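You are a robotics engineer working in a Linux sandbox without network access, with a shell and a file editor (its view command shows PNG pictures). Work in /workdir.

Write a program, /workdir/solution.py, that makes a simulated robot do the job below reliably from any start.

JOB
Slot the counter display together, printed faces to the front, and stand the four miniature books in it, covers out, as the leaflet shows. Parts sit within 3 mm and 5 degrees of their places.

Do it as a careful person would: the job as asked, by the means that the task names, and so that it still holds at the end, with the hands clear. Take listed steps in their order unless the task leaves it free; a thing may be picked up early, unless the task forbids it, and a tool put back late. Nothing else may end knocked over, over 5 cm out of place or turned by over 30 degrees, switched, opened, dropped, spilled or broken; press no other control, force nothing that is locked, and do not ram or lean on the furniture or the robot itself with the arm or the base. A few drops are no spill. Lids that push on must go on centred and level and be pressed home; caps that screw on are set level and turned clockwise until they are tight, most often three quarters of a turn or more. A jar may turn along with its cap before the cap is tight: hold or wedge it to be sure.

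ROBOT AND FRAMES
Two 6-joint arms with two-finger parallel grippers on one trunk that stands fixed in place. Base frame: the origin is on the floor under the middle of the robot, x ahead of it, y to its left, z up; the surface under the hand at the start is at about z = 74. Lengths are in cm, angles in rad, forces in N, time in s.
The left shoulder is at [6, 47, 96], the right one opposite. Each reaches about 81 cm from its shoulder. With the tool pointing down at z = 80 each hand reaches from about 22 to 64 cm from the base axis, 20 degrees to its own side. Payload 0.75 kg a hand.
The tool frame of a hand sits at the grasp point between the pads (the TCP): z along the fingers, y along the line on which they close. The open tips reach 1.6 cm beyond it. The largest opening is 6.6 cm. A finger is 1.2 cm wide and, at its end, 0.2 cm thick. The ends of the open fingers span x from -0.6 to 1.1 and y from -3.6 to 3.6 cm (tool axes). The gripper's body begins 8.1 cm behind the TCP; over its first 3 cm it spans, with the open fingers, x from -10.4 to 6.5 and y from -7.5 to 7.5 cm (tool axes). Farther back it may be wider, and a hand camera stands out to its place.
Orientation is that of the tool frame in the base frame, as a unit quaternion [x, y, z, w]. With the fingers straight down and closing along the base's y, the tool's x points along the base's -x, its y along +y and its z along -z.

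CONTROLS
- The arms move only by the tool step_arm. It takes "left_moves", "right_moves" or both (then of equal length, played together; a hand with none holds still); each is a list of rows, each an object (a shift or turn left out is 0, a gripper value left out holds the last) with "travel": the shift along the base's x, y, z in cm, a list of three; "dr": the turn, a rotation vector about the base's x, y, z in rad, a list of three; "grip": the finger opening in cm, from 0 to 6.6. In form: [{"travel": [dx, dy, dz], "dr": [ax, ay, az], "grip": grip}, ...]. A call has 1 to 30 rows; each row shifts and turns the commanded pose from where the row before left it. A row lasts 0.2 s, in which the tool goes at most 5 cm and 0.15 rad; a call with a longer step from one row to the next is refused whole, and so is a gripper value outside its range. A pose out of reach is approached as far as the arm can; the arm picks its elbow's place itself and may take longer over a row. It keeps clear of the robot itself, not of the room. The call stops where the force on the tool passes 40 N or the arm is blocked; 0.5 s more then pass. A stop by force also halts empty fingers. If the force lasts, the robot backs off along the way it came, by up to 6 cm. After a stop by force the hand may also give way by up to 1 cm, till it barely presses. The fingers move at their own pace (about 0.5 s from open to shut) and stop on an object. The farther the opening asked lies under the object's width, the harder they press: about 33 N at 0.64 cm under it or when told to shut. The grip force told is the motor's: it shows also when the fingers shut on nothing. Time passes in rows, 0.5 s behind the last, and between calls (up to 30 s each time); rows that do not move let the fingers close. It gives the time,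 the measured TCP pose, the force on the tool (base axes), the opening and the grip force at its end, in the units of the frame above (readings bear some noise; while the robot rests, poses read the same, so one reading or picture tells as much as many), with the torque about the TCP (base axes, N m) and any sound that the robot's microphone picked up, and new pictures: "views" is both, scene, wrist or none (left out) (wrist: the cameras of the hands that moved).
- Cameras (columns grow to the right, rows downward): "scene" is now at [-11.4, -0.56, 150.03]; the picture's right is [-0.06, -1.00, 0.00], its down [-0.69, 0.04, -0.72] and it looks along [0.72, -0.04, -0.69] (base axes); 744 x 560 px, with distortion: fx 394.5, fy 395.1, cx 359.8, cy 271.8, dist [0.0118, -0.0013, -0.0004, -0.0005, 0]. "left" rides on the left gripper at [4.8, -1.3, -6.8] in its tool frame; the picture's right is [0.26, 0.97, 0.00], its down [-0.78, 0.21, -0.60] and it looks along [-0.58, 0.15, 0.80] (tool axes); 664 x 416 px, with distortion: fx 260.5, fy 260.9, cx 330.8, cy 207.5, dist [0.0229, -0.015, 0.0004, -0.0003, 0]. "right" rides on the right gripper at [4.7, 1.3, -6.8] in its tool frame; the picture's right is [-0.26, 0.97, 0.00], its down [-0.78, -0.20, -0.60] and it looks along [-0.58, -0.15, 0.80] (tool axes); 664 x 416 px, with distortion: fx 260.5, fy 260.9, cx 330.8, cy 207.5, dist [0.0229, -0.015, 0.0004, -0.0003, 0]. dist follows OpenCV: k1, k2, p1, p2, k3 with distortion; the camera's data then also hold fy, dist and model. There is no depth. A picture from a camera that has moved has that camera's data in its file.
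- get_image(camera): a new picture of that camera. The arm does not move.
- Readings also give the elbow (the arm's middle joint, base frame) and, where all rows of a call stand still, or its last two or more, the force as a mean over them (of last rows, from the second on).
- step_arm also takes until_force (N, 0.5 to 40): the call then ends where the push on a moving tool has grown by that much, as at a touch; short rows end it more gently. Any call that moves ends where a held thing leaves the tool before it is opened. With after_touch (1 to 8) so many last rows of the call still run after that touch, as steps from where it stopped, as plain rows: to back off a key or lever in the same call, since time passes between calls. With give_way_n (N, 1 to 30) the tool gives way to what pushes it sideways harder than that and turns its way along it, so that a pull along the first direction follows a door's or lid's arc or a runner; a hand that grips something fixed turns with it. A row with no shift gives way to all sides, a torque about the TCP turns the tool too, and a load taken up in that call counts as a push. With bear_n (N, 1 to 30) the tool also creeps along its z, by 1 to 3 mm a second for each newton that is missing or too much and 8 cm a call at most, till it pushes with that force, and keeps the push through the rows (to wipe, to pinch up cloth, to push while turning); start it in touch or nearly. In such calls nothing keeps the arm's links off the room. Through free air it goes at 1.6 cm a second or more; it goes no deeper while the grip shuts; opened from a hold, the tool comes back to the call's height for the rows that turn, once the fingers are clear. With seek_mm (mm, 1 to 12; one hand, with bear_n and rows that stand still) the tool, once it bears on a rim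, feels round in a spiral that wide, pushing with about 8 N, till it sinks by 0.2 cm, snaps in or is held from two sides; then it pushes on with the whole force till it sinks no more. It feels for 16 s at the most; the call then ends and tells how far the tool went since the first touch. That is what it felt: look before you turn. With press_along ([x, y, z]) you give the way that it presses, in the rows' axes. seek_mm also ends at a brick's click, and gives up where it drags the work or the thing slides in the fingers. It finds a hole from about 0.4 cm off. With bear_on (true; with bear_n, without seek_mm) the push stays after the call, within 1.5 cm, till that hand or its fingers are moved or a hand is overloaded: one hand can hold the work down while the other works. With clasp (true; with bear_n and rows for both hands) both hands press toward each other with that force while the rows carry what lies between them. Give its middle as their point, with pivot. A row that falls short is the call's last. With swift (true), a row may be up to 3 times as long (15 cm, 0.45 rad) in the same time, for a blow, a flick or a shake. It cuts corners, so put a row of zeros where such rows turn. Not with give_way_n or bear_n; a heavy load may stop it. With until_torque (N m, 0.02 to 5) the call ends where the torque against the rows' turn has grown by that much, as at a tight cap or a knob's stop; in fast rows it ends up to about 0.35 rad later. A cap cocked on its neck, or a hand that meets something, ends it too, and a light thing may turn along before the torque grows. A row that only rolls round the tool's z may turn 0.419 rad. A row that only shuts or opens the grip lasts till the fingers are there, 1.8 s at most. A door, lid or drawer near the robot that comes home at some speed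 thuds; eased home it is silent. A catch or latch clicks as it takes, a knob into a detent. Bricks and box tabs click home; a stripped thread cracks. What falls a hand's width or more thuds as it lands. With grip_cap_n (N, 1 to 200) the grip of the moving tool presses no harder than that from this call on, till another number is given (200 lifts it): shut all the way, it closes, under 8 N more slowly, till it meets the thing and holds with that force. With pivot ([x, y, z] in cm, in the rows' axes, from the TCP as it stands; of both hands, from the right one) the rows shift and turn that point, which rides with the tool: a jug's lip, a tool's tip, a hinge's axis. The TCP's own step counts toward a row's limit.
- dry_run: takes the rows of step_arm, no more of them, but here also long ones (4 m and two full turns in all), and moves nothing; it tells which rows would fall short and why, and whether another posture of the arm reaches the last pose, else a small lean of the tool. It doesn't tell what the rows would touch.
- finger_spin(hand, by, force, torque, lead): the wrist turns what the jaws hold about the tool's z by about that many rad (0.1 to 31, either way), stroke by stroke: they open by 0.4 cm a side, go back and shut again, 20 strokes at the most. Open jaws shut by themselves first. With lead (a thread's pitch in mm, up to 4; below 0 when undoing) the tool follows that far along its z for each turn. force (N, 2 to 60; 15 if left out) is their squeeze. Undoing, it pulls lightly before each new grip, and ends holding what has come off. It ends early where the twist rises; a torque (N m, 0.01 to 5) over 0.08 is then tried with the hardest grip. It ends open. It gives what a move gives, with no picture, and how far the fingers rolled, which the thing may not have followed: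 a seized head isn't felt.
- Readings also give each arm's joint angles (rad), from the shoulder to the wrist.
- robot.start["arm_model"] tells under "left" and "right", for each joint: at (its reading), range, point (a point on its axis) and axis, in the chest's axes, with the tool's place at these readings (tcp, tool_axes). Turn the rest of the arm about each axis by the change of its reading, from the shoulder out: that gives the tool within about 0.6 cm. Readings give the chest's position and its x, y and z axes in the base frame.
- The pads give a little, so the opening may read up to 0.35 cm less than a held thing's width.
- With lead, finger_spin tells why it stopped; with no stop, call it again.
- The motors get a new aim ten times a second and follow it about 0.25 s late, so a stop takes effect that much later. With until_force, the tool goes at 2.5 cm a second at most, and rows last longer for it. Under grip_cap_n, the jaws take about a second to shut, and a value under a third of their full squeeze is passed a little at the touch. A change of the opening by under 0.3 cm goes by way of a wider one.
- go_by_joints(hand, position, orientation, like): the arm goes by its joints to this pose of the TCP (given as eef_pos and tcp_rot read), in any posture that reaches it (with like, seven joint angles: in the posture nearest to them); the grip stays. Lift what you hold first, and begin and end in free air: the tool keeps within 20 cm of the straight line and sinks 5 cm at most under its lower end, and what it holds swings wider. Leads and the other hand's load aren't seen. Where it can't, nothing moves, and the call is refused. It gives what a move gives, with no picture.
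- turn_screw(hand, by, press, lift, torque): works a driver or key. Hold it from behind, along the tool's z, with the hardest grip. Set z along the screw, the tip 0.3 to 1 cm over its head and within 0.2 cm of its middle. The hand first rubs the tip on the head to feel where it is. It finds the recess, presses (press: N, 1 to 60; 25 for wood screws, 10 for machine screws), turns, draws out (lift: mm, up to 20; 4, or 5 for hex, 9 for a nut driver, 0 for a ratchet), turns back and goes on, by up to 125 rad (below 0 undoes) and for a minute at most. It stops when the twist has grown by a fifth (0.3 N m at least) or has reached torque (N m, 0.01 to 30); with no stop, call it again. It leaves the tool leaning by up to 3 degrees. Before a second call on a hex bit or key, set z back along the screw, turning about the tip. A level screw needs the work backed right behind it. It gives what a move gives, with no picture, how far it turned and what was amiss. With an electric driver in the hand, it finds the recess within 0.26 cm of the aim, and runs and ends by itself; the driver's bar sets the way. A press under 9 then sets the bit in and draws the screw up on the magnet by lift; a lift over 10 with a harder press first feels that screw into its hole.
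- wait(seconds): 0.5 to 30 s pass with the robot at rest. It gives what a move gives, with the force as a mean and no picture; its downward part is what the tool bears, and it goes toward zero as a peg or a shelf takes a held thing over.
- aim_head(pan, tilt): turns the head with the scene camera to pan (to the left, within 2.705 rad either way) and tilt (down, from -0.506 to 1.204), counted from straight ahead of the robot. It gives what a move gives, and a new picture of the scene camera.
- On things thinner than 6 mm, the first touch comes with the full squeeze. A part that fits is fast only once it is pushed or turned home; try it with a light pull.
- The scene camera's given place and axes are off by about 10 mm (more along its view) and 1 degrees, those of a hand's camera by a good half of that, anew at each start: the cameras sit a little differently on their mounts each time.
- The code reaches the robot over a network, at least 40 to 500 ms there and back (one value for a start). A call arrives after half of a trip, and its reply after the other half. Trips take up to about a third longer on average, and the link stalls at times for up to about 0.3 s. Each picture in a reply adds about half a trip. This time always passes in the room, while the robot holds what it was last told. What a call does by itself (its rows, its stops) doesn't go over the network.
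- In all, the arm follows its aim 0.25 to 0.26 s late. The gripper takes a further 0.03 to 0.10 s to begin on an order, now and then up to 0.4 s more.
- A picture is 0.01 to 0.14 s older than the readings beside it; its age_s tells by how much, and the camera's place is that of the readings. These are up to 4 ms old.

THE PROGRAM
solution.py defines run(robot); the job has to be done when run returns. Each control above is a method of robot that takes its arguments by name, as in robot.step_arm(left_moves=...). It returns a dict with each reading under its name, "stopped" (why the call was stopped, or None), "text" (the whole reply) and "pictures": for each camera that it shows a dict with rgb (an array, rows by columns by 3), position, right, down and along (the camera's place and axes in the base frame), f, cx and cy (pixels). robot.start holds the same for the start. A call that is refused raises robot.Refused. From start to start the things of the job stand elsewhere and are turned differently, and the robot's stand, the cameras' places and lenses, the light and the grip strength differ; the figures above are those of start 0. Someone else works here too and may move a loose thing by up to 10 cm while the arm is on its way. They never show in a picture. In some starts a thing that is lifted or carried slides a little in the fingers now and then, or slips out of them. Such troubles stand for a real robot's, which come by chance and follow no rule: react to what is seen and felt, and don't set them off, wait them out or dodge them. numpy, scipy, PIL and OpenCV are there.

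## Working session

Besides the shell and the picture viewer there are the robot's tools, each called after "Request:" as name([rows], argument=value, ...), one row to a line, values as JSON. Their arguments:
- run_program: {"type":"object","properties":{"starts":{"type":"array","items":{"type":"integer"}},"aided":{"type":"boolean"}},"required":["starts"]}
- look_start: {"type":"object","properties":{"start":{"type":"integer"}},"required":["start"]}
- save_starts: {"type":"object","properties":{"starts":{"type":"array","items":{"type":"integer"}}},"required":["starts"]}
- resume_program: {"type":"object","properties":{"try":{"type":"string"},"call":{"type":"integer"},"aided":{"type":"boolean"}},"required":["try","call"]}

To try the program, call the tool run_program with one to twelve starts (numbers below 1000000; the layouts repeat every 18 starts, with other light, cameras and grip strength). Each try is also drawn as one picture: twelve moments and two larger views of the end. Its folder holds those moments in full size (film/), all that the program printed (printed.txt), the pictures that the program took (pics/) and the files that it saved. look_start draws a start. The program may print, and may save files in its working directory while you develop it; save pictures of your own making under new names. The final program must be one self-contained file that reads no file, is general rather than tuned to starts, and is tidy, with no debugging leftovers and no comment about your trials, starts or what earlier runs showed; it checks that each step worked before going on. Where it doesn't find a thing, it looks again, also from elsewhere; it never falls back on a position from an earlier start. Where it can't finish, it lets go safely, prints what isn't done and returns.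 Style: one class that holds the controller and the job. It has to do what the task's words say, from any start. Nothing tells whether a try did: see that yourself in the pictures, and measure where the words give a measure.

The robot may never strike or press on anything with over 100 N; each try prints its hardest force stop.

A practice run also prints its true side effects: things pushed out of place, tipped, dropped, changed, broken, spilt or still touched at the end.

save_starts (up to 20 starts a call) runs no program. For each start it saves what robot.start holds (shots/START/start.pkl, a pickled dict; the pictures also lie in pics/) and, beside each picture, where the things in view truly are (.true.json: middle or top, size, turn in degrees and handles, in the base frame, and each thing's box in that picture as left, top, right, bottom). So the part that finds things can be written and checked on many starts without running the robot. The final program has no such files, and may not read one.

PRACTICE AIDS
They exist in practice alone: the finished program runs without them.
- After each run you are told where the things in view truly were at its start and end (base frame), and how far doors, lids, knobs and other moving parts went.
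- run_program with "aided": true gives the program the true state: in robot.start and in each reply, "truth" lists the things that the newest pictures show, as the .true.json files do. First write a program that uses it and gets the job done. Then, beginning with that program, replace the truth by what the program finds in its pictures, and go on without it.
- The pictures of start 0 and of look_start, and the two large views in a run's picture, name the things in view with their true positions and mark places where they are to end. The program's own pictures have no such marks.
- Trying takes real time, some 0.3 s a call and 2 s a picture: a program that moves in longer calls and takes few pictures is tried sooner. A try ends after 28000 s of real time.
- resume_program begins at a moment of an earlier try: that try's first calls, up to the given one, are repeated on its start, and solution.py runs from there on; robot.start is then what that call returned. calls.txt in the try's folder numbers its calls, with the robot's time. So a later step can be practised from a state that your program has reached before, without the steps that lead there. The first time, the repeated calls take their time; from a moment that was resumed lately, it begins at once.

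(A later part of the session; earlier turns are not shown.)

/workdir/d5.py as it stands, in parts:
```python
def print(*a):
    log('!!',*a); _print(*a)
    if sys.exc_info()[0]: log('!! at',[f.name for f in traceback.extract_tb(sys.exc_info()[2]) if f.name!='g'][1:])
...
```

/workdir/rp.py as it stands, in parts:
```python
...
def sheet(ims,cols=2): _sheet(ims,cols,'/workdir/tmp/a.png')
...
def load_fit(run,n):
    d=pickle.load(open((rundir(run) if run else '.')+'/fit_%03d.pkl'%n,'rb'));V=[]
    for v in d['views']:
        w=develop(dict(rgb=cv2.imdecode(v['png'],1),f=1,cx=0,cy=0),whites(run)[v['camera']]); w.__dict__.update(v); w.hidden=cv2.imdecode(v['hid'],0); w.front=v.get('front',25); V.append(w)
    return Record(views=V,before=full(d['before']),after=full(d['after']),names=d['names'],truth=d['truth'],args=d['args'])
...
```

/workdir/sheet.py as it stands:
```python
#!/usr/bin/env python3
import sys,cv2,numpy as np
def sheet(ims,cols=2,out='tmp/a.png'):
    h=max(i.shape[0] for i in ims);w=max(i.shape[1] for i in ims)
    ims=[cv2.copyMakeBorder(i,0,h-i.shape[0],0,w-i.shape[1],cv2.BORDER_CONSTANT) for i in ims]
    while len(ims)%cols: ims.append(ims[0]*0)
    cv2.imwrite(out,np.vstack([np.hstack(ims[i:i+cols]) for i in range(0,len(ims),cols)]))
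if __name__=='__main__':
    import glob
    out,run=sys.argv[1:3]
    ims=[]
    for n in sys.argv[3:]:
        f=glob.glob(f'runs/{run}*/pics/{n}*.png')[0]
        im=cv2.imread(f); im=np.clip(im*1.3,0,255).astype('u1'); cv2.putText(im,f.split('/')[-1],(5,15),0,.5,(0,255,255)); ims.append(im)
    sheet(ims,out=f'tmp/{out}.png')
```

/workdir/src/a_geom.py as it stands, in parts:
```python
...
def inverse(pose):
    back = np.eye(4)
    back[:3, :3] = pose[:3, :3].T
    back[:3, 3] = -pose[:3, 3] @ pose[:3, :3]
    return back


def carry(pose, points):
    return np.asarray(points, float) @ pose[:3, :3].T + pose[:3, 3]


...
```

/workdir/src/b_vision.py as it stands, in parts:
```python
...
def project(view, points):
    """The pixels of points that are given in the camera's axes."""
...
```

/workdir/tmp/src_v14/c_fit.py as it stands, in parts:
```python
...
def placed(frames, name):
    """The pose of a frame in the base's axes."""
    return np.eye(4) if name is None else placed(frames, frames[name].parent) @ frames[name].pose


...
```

```bash
cd /workdir; for n in 161 167 194; do echo == $n; grep -v "stroke\|THRUST\|reckon" runs/039_start$n/log.txt | sed -n '/DROP back/,$p' | cut -c1-190; done
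```

```text
== 161
[37 67s] DROP back 10 67
[39 69s]   gap right 0.0 -> 0.0
[42 73s]   gap right 1.2 -> 1.2
[43 75s] RECOVER
[47 78s]   fit#7 scene+left+right cross holder 213/0.62 back 124/0.03 moved [-0.   -0.01 -0.    0.    0.    0.06] err [ 0.48  0.09 -0.01] 0.1 0.6s
[47 78s]   fit#8 scene+left+right back 104/0.54 moved [-0.04 -0.39  0.19 -0.17 -1.21 -2.61] err [ 0.92 -0.27 -0.68] 93.6 0.5s
[51 106s]   fit#9 scene+left+right cross holder 219/0.63 moved [-0.04 -0.07  0.   -0.01  0.   -0.36] err [ 0.4   0.13 -0.  ] -0.2 0.5s
[55 133s]   fit#10 scene+left+right cross holder 246/0.61 moved [-0.03 -0.08  0.   -0.    0.   -0.23] err [ 0.32  0.15 -0.  ] -0.5 1.3s
[55 133s]   fit#11 scene+left+right back 105/0.28 moved [0. 0. 0. 0. 0. 0.] err [ 0.66 -4.05 -5.25] 179.0 0.6s
[60 168s]   fit#12 scene+left+right cross holder 295/0.62 moved [-0.1  -0.02  0.    0.    0.01  0.2 ] err [ 0.29  0.25 -0.  ] -0.3 0.6s
[60 168s]   fit#13 scene+left+right back 60/0.63 moved [-0.06 -0.08 -0.05 -0.39 -2.98  0.39] err [ 2.   -1.16 -1.26] -9.8 0.7s
[64 196s]   fit#14 scene+left+right cross holder 266/0.67 moved [ 0.04  0.    0.    0.    0.   -0.21] err [ 0.3   0.21 -0.  ] -0.5 0.7s
[69 228s]   fit#15 scene+left+right cross holder 307/0.67 moved [ 0.03  0.09 -0.    0.   -0.    0.16] err [ 0.39  0.18 -0.  ] -0.3 0.6s
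[69 228s]   fit#16 scene+left+right back 77/0.53 moved [-0.49 -0.22  0.21 -0.01  0.76 -2.23] err [ 1.08 -0.65 -0.73] 99.5 0.6s
[73 256s]   fit#17 scene+left+right cross holder 233/0.65 moved [-0.05  0.02  0.   -0.    0.   -0.16] err [ 0.4   0.24 -0.  ] -0.5 0.5s
[73 256s] !! the back is not to be seen ['take_stock', 'take_stock', 'seek']
[74 282s] RECOVER
[79 287s]   fit#18 scene+left+right cross holder 239/0.68 moved [-0.   -0.   -0.    0.01  0.    0.52] err [ 0.4   0.24 -0.  ] 0.0 0.8s
[79 287s]   fit#19 scene+left+right back 117/0.60 moved [ 0.57 -0.13 -0.09  0.45  0.6   2.22] err [ 0.64 -0.53 -0.43] -80.8 0.7s
[83 319s]   fit#20 scene+left+right cross holder 246/0.67 moved [-0.    0.06  0.   -0.   -0.   -0.43] err [ 0.45  0.25 -0.  ] -0.4 0.6s
[83 319s]   fit#21 scene+left+right back 95/0.28 moved [0. 0. 0. 0. 0. 0.] err [0.67 0.32 0.2 ] 0.4 0.7s
[87 348s]   fit#22 scene+left+right cross holder 305/0.59 moved [-0.07 -0.12  0.    0.    0.    0.25] err [ 0.33  0.3  -0.  ] -0.1 0.6s
[87 348s]   fit#23 scene+left+right back 92/0.45 moved [-0.14 -0.06 -0.2  -0.68  1.17 -0.05] err [0.29 0.37 0.13] 0.7 0.6s
[91 377s]   fit#24 scene+left+right cross holder 271/0.63 moved [ 0.   -0.01  0.   -0.    0.   -0.23] err [ 0.32  0.3  -0.  ] -0.4 0.7s
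[96 407s]   fit#25 scene+left+right cross holder 298/0.63 moved [-0.01 -0.03  0.    0.    0.01  0.16] err [ 0.29  0.31 -0.  ] -0.2 1.2s
[96 407s]   fit#26 scene+left+right back 154/0.31 moved [0. 0. 0. 0. 0. 0.] err [ 2.09 -3.32  0.35] -74.8 0.7s
[96 407s]   fit#27 scene+left+right back 103/0.63 moved [-0.04  0.22 -0.47 -0.58 -3.1   1.38] err [-0.02 -2.64 -0.4 ] 100.6 0.6s
[100 440s]   fit#28 scene+left+right cross holder 312/0.56 moved [ 0.01  0.11  0.   -0.    0.01 -0.11] err [0.4  0.31 0.  ] -0.3 0.5s
[105 471s]   fit#29 scene+left+right cross holder 324/0.69 moved [ 0.05  0.01 -0.    0.   -0.    0.09] err [ 0.41  0.26 -0.  ] -0.2 0.5s
[105 471s] !! the back is not to be seen ['take_stock', 'take_stock', 'seek']
[105 471s] RESULT back False 2
[109 507s] TAKE middle cost 0.0 tilt 5 across 0.3 up [0.   0.09 1.  ]
[112 512s]   fit#30 right+scene middle 156/0.77 cross holder 404/0.35 moved [ 0.09 -0.08  0.    0.85 -0.02 -0.01] err [ 0.17  0.24 -0.04] 0.1 0.3s
[115 515s]   fit#31 right+scene middle 158/0.78 cross holder 367/0.37 moved [-0.03 -0.1   0.   -0.3  -0.04 -0.13] err [ 0.09  0.27 -0.04] -0.0 0.3s
[117 521s]   gap right 0.0 -> 0.21
[119 526s] DROP middle 8 69
[121 528s]   gap right 0.0 -> 0.0
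[124 531s]   gap right 1.2 -> 1.2
[125 533s] RECOVER
[129 538s]   fit#32 scene+left+right cross holder 365/0.40 middle 242/0.01 moved [0. 0. 0. 0. 0. 0.] err [ 0.38  0.38 -0.  ] -0.3 0.5s
[133 543s]   fit#33 scene+left+right side holder 210/0.70 middle 301/0.01 moved [-0.02 -0.1  -0.    0.    0.   -0.11] err [ 0.05  0.34 -0.02] -0.2 0.4s
[138 550s]   fit#34 scene+left+right side holder 237/0.80 middle 209/0.01 moved [-0.   -0.05  0.    0.    0.   -0.01] err [-0.    0.33 -0.01] -0.2 0.4s
[143 557s]   fit#35 scene+left+right side holder 223/0.70 middle 305/0.06 moved [-0.    0.12 -0.   -0.    0.    0.07] err [ 0.12  0.35 -0.02] -0.2 0.4s
[143 557s] !! the cross holder is not to be seen ['take_stock', 'take_stock', 'seek']
[144 562s] RECOVER
[149 565s]   fit#36 scene+left+right cross holder 362/0.39 middle 242/0.01 moved [0. 0. 0. 0. 0. 0.] err [ 0.38  0.38 -0.  ] -0.3 0.5s
[153 570s]   fit#37 scene+left+right side holder 210/0.71 middle 314/0.01 moved [ 0.   -0.07 -0.    0.    0.   -0.06] err [ 0.05  0.34 -0.02] -0.2 0.4s
[158 577s]   fit#38 scene+left+right side holder 232/0.79 middle 205/0.01 moved [-0.02 -0.05  0.    0.    0.   -0.  ] err [ 0.    0.35 -0.02] -0.2 0.4s
[163 584s]   fit#39 scene+left+right side holder 224/0.69 middle 309/0.06 moved [ 0.    0.12 -0.   -0.    0.    0.07] err [ 0.12  0.36 -0.02] -0.2 0.4s
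[163 584s]   fit#40 scene+left+right cross holder 423/0.45 moved [-0.02  0.02  0.    0.    0.    0.03] err [0.51 0.26 0.  ] -0.0 0.5s
[163 584s]   fit#41 scene+left+right middle 36/0.44 moved [-0.39 -0.18  0.19 -1.96 -1.27 -0.84] err [ 5.83  0.07 -0.51] 157.4 0.4s
[167 607s]   fit#42 scene+left+right cross holder 249/0.48 moved [-0.   -0.02  0.    0.    0.   -0.04] err [0.5  0.27 0.  ] -0.1 0.4s
[167 607s]   fit#43 scene+left+right middle 74/0.27 moved [0. 0. 0. 0. 0. 0.] err [ 5.86  0.1  -1.12] 150.7 0.4s
[171 627s]   fit#44 scene+left+right cross holder 363/0.42 moved [-0.01 -0.02  0.    0.    0.01  0.24] err [0.48 0.27 0.  ] 0.2 0.4s
[171 627s]   fit#45 scene+left+right middle 143/0.24 moved [0. 0. 0. 0. 0. 0.] err [ 4.51  1.   -0.54] 140.5 0.4s
[171 627s]   fit#46 scene+left+right middle 153/0.23 moved [0. 0. 0. 0. 0. 0.] err [ 4.79  0.81 -0.62] 136.1 0.4s
[176 662s]   fit#47 scene+left+right cross holder 330/0.51 moved [-0.02 -0.06  0.    0.    0.01 -0.04] err [0.42 0.29 0.  ] 0.1 0.4s
[176 662s]   fit#48 scene+left+right middle 35/0.46 moved [-0.05 -0.02 -0.08 -1.16 -0.71 -0.09] err [ 4.64  1.34 -0.7 ] 138.6 0.5s
[180 683s]   fit#49 scene+left+right cross holder 360/0.38 moved [0. 0. 0. 0. 0. 0.] err [0.42 0.29 0.  ] 0.1 0.4s
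[180 683s]   fit#50 scene+left+right middle 219/0.25 moved [0. 0. 0. 0. 0. 0.] err [ 5.23 -0.02 -0.69] 13.3 0.4s
[185 707s]   fit#51 scene+left+right cross holder 302/0.65 moved [ 0.06  0.11 -0.    0.    0.   -0.21] err [0.53 0.24 0.  ] -0.1 0.5s
[185 707s]   fit#52 scene+left+right middle 116/0.38 moved [0. 0. 0. 0. 0. 0.] err [ 5.39 -0.15 -0.68] 13.7 0.5s
[185 707s]   fit#53 scene+left+right middle 39/0.37 moved [0. 0. 0. 0. 0. 0.] err [ 6.14  0.21 -0.19] 151.6 0.6s
[185 707s] !! the middle is not to be seen ['take_stock', 'take_stock', 'seek']
[185 707s] RESULT middle False 2
== 167
[56 128s] DROP back 13 64
[58 130s]   gap right 0.0 -> 0.01
[61 134s]   gap right 1.2 -> 1.23
[62 137s] RECOVER
[66 141s]   fit#10 scene+left+right cross holder 201/0.71 back 142/0.15 moved [-0.06  0.05  0.    0.   -0.    0.12] err [ 0.52  0.13 -0.  ] -0.0 0.7s
[66 141s]   fit#11 scene+left+right back 51/0.59 moved [-0.06  0.08  0.02  0.63  0.77 -0.38] err [ 2.35 -3.34 -4.72] 9.5 1.1s
[70 176s]   fit#12 scene+left+right cross holder 292/0.56 moved [ 0.05 -0.01 -0.    0.   -0.   -0.03] err [ 0.51  0.08 -0.  ] -0.1 0.5s
[74 208s]   fit#13 scene+left+right cross holder 244/0.54 middle 120/0.46 moved [ 0.02 -0.04  0.   -0.    0.    0.11] err [ 0.47  0.05 -0.  ] 0.0 0.6s
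[79 245s]   fit#14 scene+left+right cross holder 218/0.73 moved [-0.15 -0.13  0.    0.    0.01 -0.21] err [ 0.33  0.18 -0.  ] -0.2 0.7s
[79 245s]   fit#15 scene+left+right back 92/0.74 moved [-0.09  0.13  0.11 -0.11 -1.46 -0.29] err [ 0.41 -1.94 -0.2 ] -9.9 0.6s
[83 280s]   fit#16 scene+left+right cross holder 224/0.80 moved [ 0.04 -0.03  0.   -0.    0.   -0.06] err [ 0.3   0.14 -0.  ] -0.2 0.5s
[88 314s]   fit#17 scene+left+right cross holder 312/0.62 moved [ 0.05  0.06  0.   -0.    0.    0.1 ] err [ 0.37  0.1  -0.  ] -0.1 0.6s
[88 314s] !! the back is not to be seen ['take_stock', 'take_stock', 'seek']
[89 348s] RECOVER
[94 352s]   fit#18 scene+left+right cross holder 217/0.77 back 107/0.44 moved [-0.04  0.1  -0.    0.   -0.    0.01] err [ 0.46  0.15 -0.  ] -0.1 1.3s
[94 352s]   fit#19 scene+left+right back 43/0.58 moved [ 0.09 -0.    0.4   0.61  1.89  0.36] err [ 5.63 -7.   -2.29] 123.8 0.6s
[98 388s]   fit#20 scene+left+right cross holder 264/0.61 moved [ 0.03 -0.07  0.    0.    0.01 -0.06] err [0.4  0.11 0.  ] -0.2 0.5s
[102 418s]   fit#21 scene+left+right cross holder 289/0.61 moved [ 0.02  0.03  0.    0.   -0.    0.05] err [0.44 0.09 0.  ] -0.1 1.3s
[107 456s]   fit#22 scene+left+right cross holder 218/0.75 moved [-0.16 -0.11  0.    0.    0.01  0.08] err [0.31 0.24 0.  ] -0.1 0.6s
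[112 493s]   fit#23 scene+left+right cross holder 307/0.61 moved [ 0.08  0.13  0.    0.   -0.   -0.06] err [0.44 0.17 0.  ] -0.1 0.4s
[112 493s] !! the back is not to be seen ['take_stock', 'take_stock', 'seek']
[112 493s] RESULT back False 2
[116 532s] TAKE middle cost 0.0 tilt 5 across 0.3 up [-0.    0.08  1.  ]
[119 538s]   fit#24 right+scene middle 124/0.54 cross holder 335/0.37 moved [ 0.01 -0.01  0.    0.5  -0.01  0.08] err [ 0.49  0.19 -0.  ] -0.5 0.2s
[122 543s]   fit#25 right+scene middle 133/0.45 cross holder 316/0.37 moved [ 0.01  0.05 -0.   -0.04 -0.01 -0.  ] err [ 0.54  0.19 -0.  ] -0.5 0.2s
[124 551s]   gap right 0.0 -> 2.0
[126 554s]   gap right 2.2 -> 2.2
[127 556s] !! before the fingers missed the middle
[128 558s] RECOVER
[132 563s]   fit#26 scene+left+right cross holder 227/0.76 moved [ 0.13  0.05 -0.    0.    0.    0.19] err [ 0.49  0.15 -0.  ] -0.0 0.4s
[132 563s] TAKE middle cost 0.3 tilt 5 across 0.3 up [-0.    0.09  1.  ]
[135 569s]   fit#27 right+scene middle 133/0.32 cross holder 351/0.32 moved [-0.09 -0.02  0.    1.08 -0.    0.  ] err [ 0.48  0.29 -0.01] -0.3 0.2s
[138 573s]   fit#28 right+scene middle 130/0.45 cross holder 365/0.37 moved [ 0.05 -0.1   0.   -1.27 -0.01  0.25] err [ 0.48  0.24 -0.01] -0.1 0.2s
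[141 587s]   gap right 0.0 -> 1.94
[143 590s]   gap right 2.2 -> 2.2
[144 592s] !! the fingers missed the middle ['take', 'take']
[145 594s] RECOVER
[149 597s]   fit#29 scene+left+right cross holder 228/0.74 moved [ 0.11  0.08 -0.   -0.   -0.   -0.11] err [ 0.52  0.14 -0.  ] -0.1 0.4s
[149 597s] TAKE middle cost 0.3 tilt 11 across 0.3 up [0.   0.08 1.  ]
[152 605s]   fit#30 right+scene middle 128/0.59 cross holder 313/0.43 moved [ 0.1  -0.05  0.    0.3  -0.01  0.05] err [ 0.53  0.1  -0.01] -0.2 0.2s
[155 609s]   fit#31 right+scene middle 136/0.50 cross holder 340/0.38 moved [-0.07  0.01  0.   -0.   -0.01 -0.12] err [ 0.53  0.16 -0.01] -0.3 0.2s
[157 617s]   gap right 0.0 -> 0.19
[161 619s]   fit#32 left+right+scene middle 117/0.66 moved [-0.21 -0.01  0.14  0.98 -0.08 -0.32] err [ 0.38  0.23 -0.01] 0.2 0.2s
[161 619s]   fit#33 left+right+scene middle 118/0.67 moved [-0.33  0.02  0.14  0.76 -0.65 -0.29] err [0.27 0.42 0.05] 0.1 0.3s
[161 619s] RESULT middle True 1
[165 633s]   gap right 6.6 -> 6.56
== 194
[36 69s] DROP back 11 75
[38 71s]   gap right 0.0 -> 0.01
[41 75s]   gap right 1.2 -> 1.18
[42 77s] RECOVER
[46 82s]   fit#7 scene+left+right cross holder 287/0.67 back 182/0.04 moved [-0.17 -0.07 -0.    0.01  0.   -0.07] err [ 0.14 -0.08 -0.01] 0.4 0.6s
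[50 115s]   fit#8 scene+left+right cross holder 358/0.49 moved [ 0.1   0.    0.    0.    0.01 -0.05] err [ 0.12 -0.18 -0.  ] 0.3 1.2s
[55 151s]   fit#9 scene+left+right cross holder 343/0.68 moved [-0.05  0.01 -0.    0.    0.01  0.11] err [ 0.14 -0.13 -0.01] 0.4 0.8s
[60 187s]   fit#10 scene+left+right cross holder 279/0.60 moved [-0.04 -0.09  0.    0.    0.01 -0.15] err [ 0.07 -0.08 -0.  ] 0.3 0.6s
[60 187s] !! the back is not to be seen ['take_stock', 'take_stock', 'seek']
[61 219s] RECOVER
[66 223s]   fit#11 scene+left+right cross holder 294/0.69 back 169/0.02 moved [ 0.01  0.   -0.    0.01  0.    0.12] err [ 0.07 -0.09 -0.  ] 0.4 0.6s
[70 256s]   fit#12 scene+left+right cross holder 352/0.51 moved [ 0.07 -0.02  0.   -0.    0.01 -0.09] err [ 0.04 -0.16 -0.  ] 0.3 0.6s
[75 292s]   fit#13 scene+left+right cross holder 344/0.68 moved [-0.02 -0.    0.    0.    0.01  0.1 ] err [ 0.04 -0.13 -0.  ] 0.4 0.8s
[80 328s]   fit#14 scene+left+right cross holder 276/0.61 moved [-0.07 -0.05  0.    0.    0.01 -0.13] err [ 0.   -0.06 -0.  ] 0.3 0.5s
[80 328s]   fit#15 scene+left+right back 51/0.64 moved [ 0.03 -0.05 -0.04  0.91  0.42 -0.89] err [-29.16   1.66   3.47] 133.9 1.1s
[84 361s]   fit#16 scene+left+right cross holder 311/0.61 moved [0.09 0.09 0.   0.01 0.   0.2 ] err [ 0.07 -0.16 -0.  ] 0.5 0.6s
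[84 361s] !! the back is not to be seen ['take_stock', 'take_stock', 'seek']
[84 361s] RESULT back False 2
[88 392s] TAKE middle cost 0.7 tilt 21 across 0.3 up [-0.01  0.11  0.99]
[91 398s]   fit#17 right+scene middle 136/0.76 cross holder 248/0.42 moved [ 0.1  -0.08  0.01 -1.08  0.   -0.1 ] err [ 0.06 -0.15 -0.03] 0.3 0.3s
[94 402s]   fit#18 right+scene middle 138/0.60 cross holder 272/0.40 moved [ 0.02 -0.05  0.01 -0.24  0.01 -0.01] err [ 0.02 -0.17 -0.02] 0.3 0.5s
[96 408s]   gap right 0.0 -> 0.17
[98 412s] DROP middle 7 74
[100 414s]   gap right 0.0 -> 0.01
[103 418s]   gap right 1.2 -> 1.22
[104 420s] RECOVER
[108 425s]   fit#19 scene+left+right cross holder 409/0.52 middle 156/0.01 moved [-0.05  0.1  -0.    0.   -0.    0.04] err [ 0.14 -0.08  0.  ] 0.5 0.6s
[108 425s]   fit#20 scene+left+right middle 74/0.29 moved [0. 0. 0. 0. 0. 0.] err [ 1.2  -2.16 -0.04] 162.3 1.1s
[108 425s]   fit#21 scene+left+right middle 66/0.35 moved [0. 0. 0. 0. 0. 0.] err [ 0.86 -2.22 -0.14] 164.9 0.6s
[112 459s]   fit#22 scene+left+right cross holder 405/0.42 moved [0. 0. 0. 0. 0. 0.] err [ 0.14 -0.08  0.  ] 0.5 0.5s
[112 459s]   fit#23 scene+left+right middle 154/0.33 moved [0. 0. 0. 0. 0. 0.] err [ 1.81 -2.27 -0.29] 165.9 0.6s
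[112 459s]   fit#24 scene+left+right middle 170/0.53 moved [-0.08  0.14 -0.18  0.9   0.16  0.17] err [-0.05 -0.14  0.45] -0.0 0.5s
[116 492s]   fit#25 scene+left+right cross holder 300/0.44 moved [0. 0. 0. 0. 0. 0.] err [ 0.14 -0.08  0.  ] 0.5 0.4s
[116 492s]   fit#26 scene+left+right middle 196/0.52 moved [-0.07  0.15  0.1  -0.58 -0.04  0.8 ] err [ 0.16 -0.08 -0.36] 1.0 0.5s
[116 492s] FOUND middle None [62.93 -9.84 75.11] up [0.09 0.99 0.05] err [ 0.16 -0.08 -0.36] 1.0
[116 492s] TAKE middle cost 5.4 tilt 18 across 1.3 up [0.09 0.99 0.05]
[119 514s]   fit#27 right+scene middle 231/0.48 moved [ 0.01  0.55  0.22  0.08 -0.71  3.45] err [-0.05 -0.04  0.19] 0.4 0.2s
[119 514s]    tips [-48.67  30.7   20.14] [8.99 3.11 3.5 ]
[122 518s]   fit#28 right+scene middle 194/0.46 moved [ 0.   -0.2  -0.03 -0.5  -0.15 -0.47] err [-0.03 -0.05  0.02] 0.3 0.2s
[122 518s]    tips [-48.87  30.32  20.55] [8.75 0.72 2.81]
[125 526s]   gap right 0.0 -> 0.0
[127 528s]   gap right 2.2 -> 2.2
[128 529s] !! the fingers missed the middle ['retrieve', 'pick_up', 'take', 'take']
[129 531s] RECOVER
[133 536s]   fit#29 scene+left+right cross holder 348/0.61 moved [-0.05 -0.01 -0.    0.   -0.01  0.02] err [ 0.14 -0.03  0.  ] 0.5 0.4s
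[133 536s] FOUND middle None [ 63.02 -10.13  75.84] up [0.18 0.98 0.05] err [-0.07 -0.24  0.38] -1.4
[133 536s] TAKE middle cost 4.0 tilt 29 across 1.3 up [0.18 0.98 0.05]
[136 543s]   fit#30 right+scene middle 168/0.45 moved [-0.27 -0.1  -0.15  0.54  1.6  -1.72] err [ 0.04 -0.1   0.2 ] 0.1 0.2s
[136 543s]    tips [-49.09  30.63  19.85] [8.06 5.21 4.81]
[139 547s]   fit#31 right+scene middle 205/0.42 moved [-0.05  0.04 -0.02 -0.19  0.31 -0.11] err [ 0.06 -0.06  0.25] 0.4 0.2s
[139 547s]    tips [-49.2   30.42  19.71] [8.91 0.99 2.83]
[145 562s]   gap right 0.0 -> 1.19
[149 564s]   fit#32 left+right+scene middle 164/0.62 moved [-0.06  0.24  0.02  0.26  0.06 -0.76] err [-0.08  0.02  0.25] 1.0 0.2s
[149 564s]   fit#33 left+right+scene middle 165/0.61 moved [-0.    0.1   0.02  0.12 -0.11 -0.85] err [-0.09  0.02  0.25] 1.0 0.2s
[155 586s]   fit#34 left+right+scene middle 109/0.78 moved [ 0.27 -0.03  0.1   0.14  0.09  0.28] err [-0.14 -0.17  0.19] 0.9 0.2s
[155 586s]    tips [-26.29 -25.4  -19.73] [8.35 0.   2.27]
[155 586s] TAKE middle cost 0.2 tilt 47 across 0.3 up [-0.8   0.6   0.02]
[159 591s]   fit#35 left+right+scene middle 190/0.75 moved [ 0.02 -0.19 -0.06 -0.68 -0.2  -0.18] err [-0.07 -0.12  0.16] 0.3 0.2s
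[159 591s]    tips [-11.46   0.16  -0.54] [8.35 0.02 2.28]
[163 594s]   fit#36 left+right+scene middle 188/0.76 moved [-0.05  0.05 -0.05  0.03 -0.04  0.03] err [-0.03  0.01  0.14] 1.0 0.2s
[163 594s]    tips [-9.58 -0.08  0.19] [8.35 0.01 2.28]
[165 602s]   gap left 0.0 -> 0.19
[167 604s]   gap right 1.77 -> 1.79
[171 606s]   fit#37 left+right+scene middle 213/0.89 moved [ 0.03  0.09 -0.12  0.2   0.09 -0.4 ] err [-0.01 -0.06  0.1 ] 0.7 0.2s
[175 611s]   fit#38 left+right+scene middle 98/0.68 moved [-0.17 -0.04 -0.22  0.03 -0.3   0.26] err [-0.13  0.18  0.16] 0.3 0.2s
[175 611s]   fit#39 left+right+scene middle 98/0.69 moved [-0.08  0.03 -0.04 -0.21 -0.46  0.28] err [-0.11  0.19  0.19] 0.2 0.2s
[175 611s]    tips [-6.97  0.03  1.8 ] [22.65  3.65  5.02]
[175 611s] TAKE middle cost 1.5 tilt 69 across 0.3 up [-0.74  0.2   0.65]
[179 617s]   fit#40 left+right+scene middle 208/0.83 moved [ 0.23  0.17 -0.14 -0.64 -0.08  0.11] err [ 0.1   0.15 -0.13] 0.3 0.2s
[179 617s]    tips [-7.1   0.03  1.87] [ 1.44 -0.57 12.34]
[183 620s]   fit#41 left+right+scene middle 214/0.81 moved [ 0.13 -0.03 -0.13 -0.22 -0.14 -0.29] err [ 0.11  0.18 -0.21] -0.1 0.2s
[183 620s]    tips [-7.16  0.03  1.92] [ 0.96 -0.06 10.67]
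[185 628s]   gap right 0.0 -> 0.19
[187 630s]   gap left 2.1999999999999997 -> 2.21
[191 632s]   fit#42 left+right+scene middle 164/0.80 moved [-0.09 -0.09 -0.01 -0.04 -0.03  0.22] err [ 0.21  0.19 -0.17] 0.1 0.2s
[191 632s] RESULT middle True 1
[195 646s]   gap right 6.6 -> 6.56
```

```bash
cd /workdir; cat rp.py; cat > t88.py <<'E'
from rp import *
ims=[]
for run,k in [('039_start161',9),('039_start161',22),('039_start167',13),('039_start167',16),('039_start194',8),('039_start194',9)]:
    F=load_fit(run,k); t=[t for t in F.truth if t['name']=='back panel'][0]; print(run,k,t['centre'],t['yaw'],t['tilt'],[(t['name'],t['centre'],t['size']) for t in F.truth if 'leaf' in t['name']],F.views[0].front)
    for v in F.views:
        c=carry(inverse(placed(F.after,v.camera)),[t['centre']]); p=project(v,c)[0]; r=17*v.focal[0]/c[0,2]
        M=np.array([[150/r,0,150-p[0]*150/r],[0,150/r,150-p[1]*150/r]])
        ims.append(cv2.warpAffine(np.clip(v.rgb[...,::-1],0,255).astype('u1'),M,(300,300),flags=cv2.INTER_CUBIC))
sheet(ims,6)
E
python3 t88.py
```

```text
"""offline tools: replay of recorded replies, and viewing of saved fits"""
import glob,os,sys,pickle,json,time
os.makedirs('/workdir/tmp/rp',exist_ok=True); sys.path.insert(0,'/workdir'); os.chdir('/workdir/tmp/rp')
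exec(''.join(open(f).read() for f in sorted(glob.glob('/workdir/src/[a-y]_*.py')))+'\n'+open('/workdir/harness.py').read())
from sheet import sheet as _sheet
SH=make_shapes()
def sheet(ims,cols=2): _sheet(ims,cols,'/workdir/tmp/a.png')
def rundir(run): return glob.glob('/workdir/runs/%s'%(run if 'start' in run else run+'_*'))[0]
def records(run):
    f=open(rundir(run)+'/rec.pkl','rb');out=[]
    while True:
        try: k,kw,r=pickle.load(f)
        except EOFError: return out
        out.append((k,kw,r))
def unpack(r):
    return dict(r,pictures={c:dict(p,rgb=cv2.imdecode(p['rgb'],1)) for c,p in r['pictures'].items()})
class Replay:
    Refused=type('Refused',(Exception,),{})
    def __init__(s,run): s.rec=records(run); s.start=unpack(s.rec[0][2]); s.i=0
    def __getattr__(s,k):
        def g(**kw):
            s.i+=1
            if k=='get_image' and kw['camera']=='scene' and s.i<14 and s.rec[s.i+1][1]==kw: s.i+=1
            if s.i>=len(s.rec) or s.rec[s.i][0]!=k: raise EOFError('replay ends at %d %s'%(s.i,k))
            return unpack(s.rec[s.i][2])
        return g
def full(fr): return {k:frame(p.pose.copy(),p.parent,SH[k] if p.shape else None) for k,p in fr.items()}
WH={}
def whites(run):
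    if run not in WH:
        d=pickle.load(open(rundir(run)+'/fit_001.pkl','rb')); WH[run]={}
        for v in d['views']:
            c=placed(d['before'],v['camera'])
            WH[run][v['camera']]=table_white(dict(rgb=cv2.imdecode(v['png'],1),f=v['focal'][0],cx=v['centre'][0],cy=v['centre'][1],position=c[:3,3],right=c[:3,0],down=c[:3,1],along=c[:3,2]))
    return WH[run]
def load_fit(run,n):
    d=pickle.load(open((rundir(run) if run else '.')+'/fit_%03d.pkl'%n,'rb'));V=[]
    for v in d['views']:
        w=develop(dict(rgb=cv2.imdecode(v['png'],1),f=1,cx=0,cy=0),whites(run)[v['camera']]); w.__dict__.update(v); w.hidden=cv2.imdecode(v['hid'],0); w.front=v.get('front',25); V.append(w)
    return Record(views=V,before=full(d['before']),after=full(d['after']),names=d['names'],truth=d['truth'],args=d['args'])
def overlay(view,frames,zoom=1.5,box=None,wanted=None,dots=True):
    im=np.clip(view.rgb[...,::-1]*1.3,0,255).astype('u1')
    im[view.hidden>0]=im[view.hidden>0]*0.7+np.array([50,0,0])
    wanted=wanted or [n for n in frames if frames[n].shape]
    s=measure(frames,view,wanted,{},np.zeros((0,0)),5)
    if s:
        cam=placed(frames,view.camera)
        s.edges=finger_edges(view,inverse(frames[view.camera].pose),wanted[0]) if wanted[0] in HANDS else visible_edges(view,cam,bodies_before(frames,cam),wanted,5)
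    if box=='auto' and s:
        px=project(view,s.edges.points); box=(*np.maximum(px.min(0)-15,0).astype(int),*np.minimum(px.max(0)+15,view.size).astype(int))
    x0,y0,x1,y1=box if box not in(None,'auto') else (0,0,*view.size)
    if zoom>20: zoom=zoom/max(x1-x0,1.3*(y1-y0))
    im=cv2.resize(im[y0:y1,x0:x1],None,fx=zoom,fy=zoom,interpolation=cv2.INTER_CUBIC)
    if s and dots:
        px=(project(view,s.edges.points)-[x0,y0]+.5)*zoom-.5
        f=(s.worth*(np.abs(s.places)<1.3)).max(1)
        for p,w in zip(px,f):
            cv2.circle(im,tuple(np.round(p*16).astype(int)),14,(0,255,0) if w>.3 else (0,255,255) if w>.1 else (0,0,255),-1,shift=4,lineType=cv2.LINE_AA)
    return im
if __name__=='__main__':
    run=sys.argv[1]; ims=[]
    for a in sys.argv[2:]:
        f=load_fit(run,int(a.strip('bnz')))
        ims+=[overlay(v,f.before if 'b' in a else f.after,750,'auto',f.names[:1] if 'z' in a else None,'n' not in a) for v in f.views]
    sheet(ims,min(2,len(ims)))
039_start161 9 [62.3, -29.7, 79.1] -77.0 61 [('counter display leaflet', [77.7, 1.0, 87.3], [42.0, 19.3, 26.5])] 27.75
039_start161 22 [62.3, -29.7, 79.1] -77.0 61 [] 27.75
039_start167 13 [58.8, -28.6, 80.2] -61.0 62 [('counter display leaflet', [77.6, -13.0, 87.3], [42.0, 19.3, 26.5])] 27.75
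039_start167 16 [58.8, -28.6, 80.2] -61.0 62 [('counter display leaflet', [77.6, -13.0, 87.3], [42.0, 19.3, 26.5])] 27.75
039_start194 8 [64.7, -14.8, 79.9] -76.0 47 [('counter display leaflet', [81.8, 4.1, 87.3], [42.0, 19.3, 26.5])] 32.5
039_start194 9 [64.7, -14.8, 79.9] -76.0 47 [] 32.5
```

View /workdir/tmp/a.png

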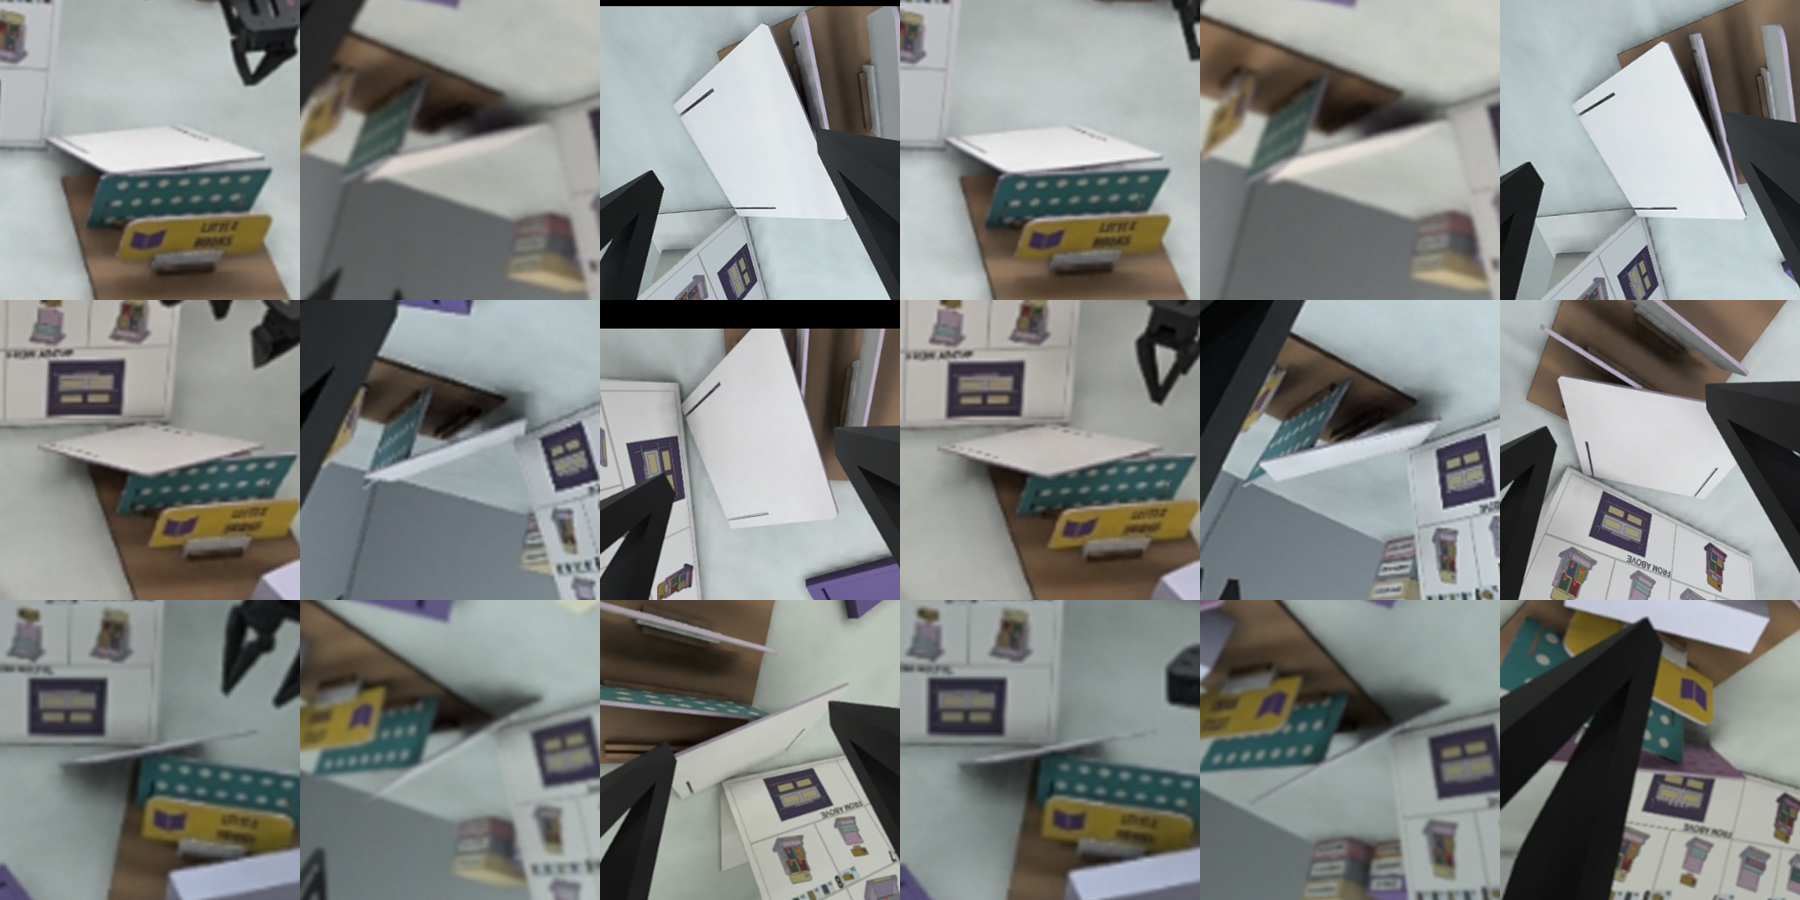

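```bash
cd /workdir; python3 rp.py 039_start161 23z 23zn
```

```text
(no output)
```

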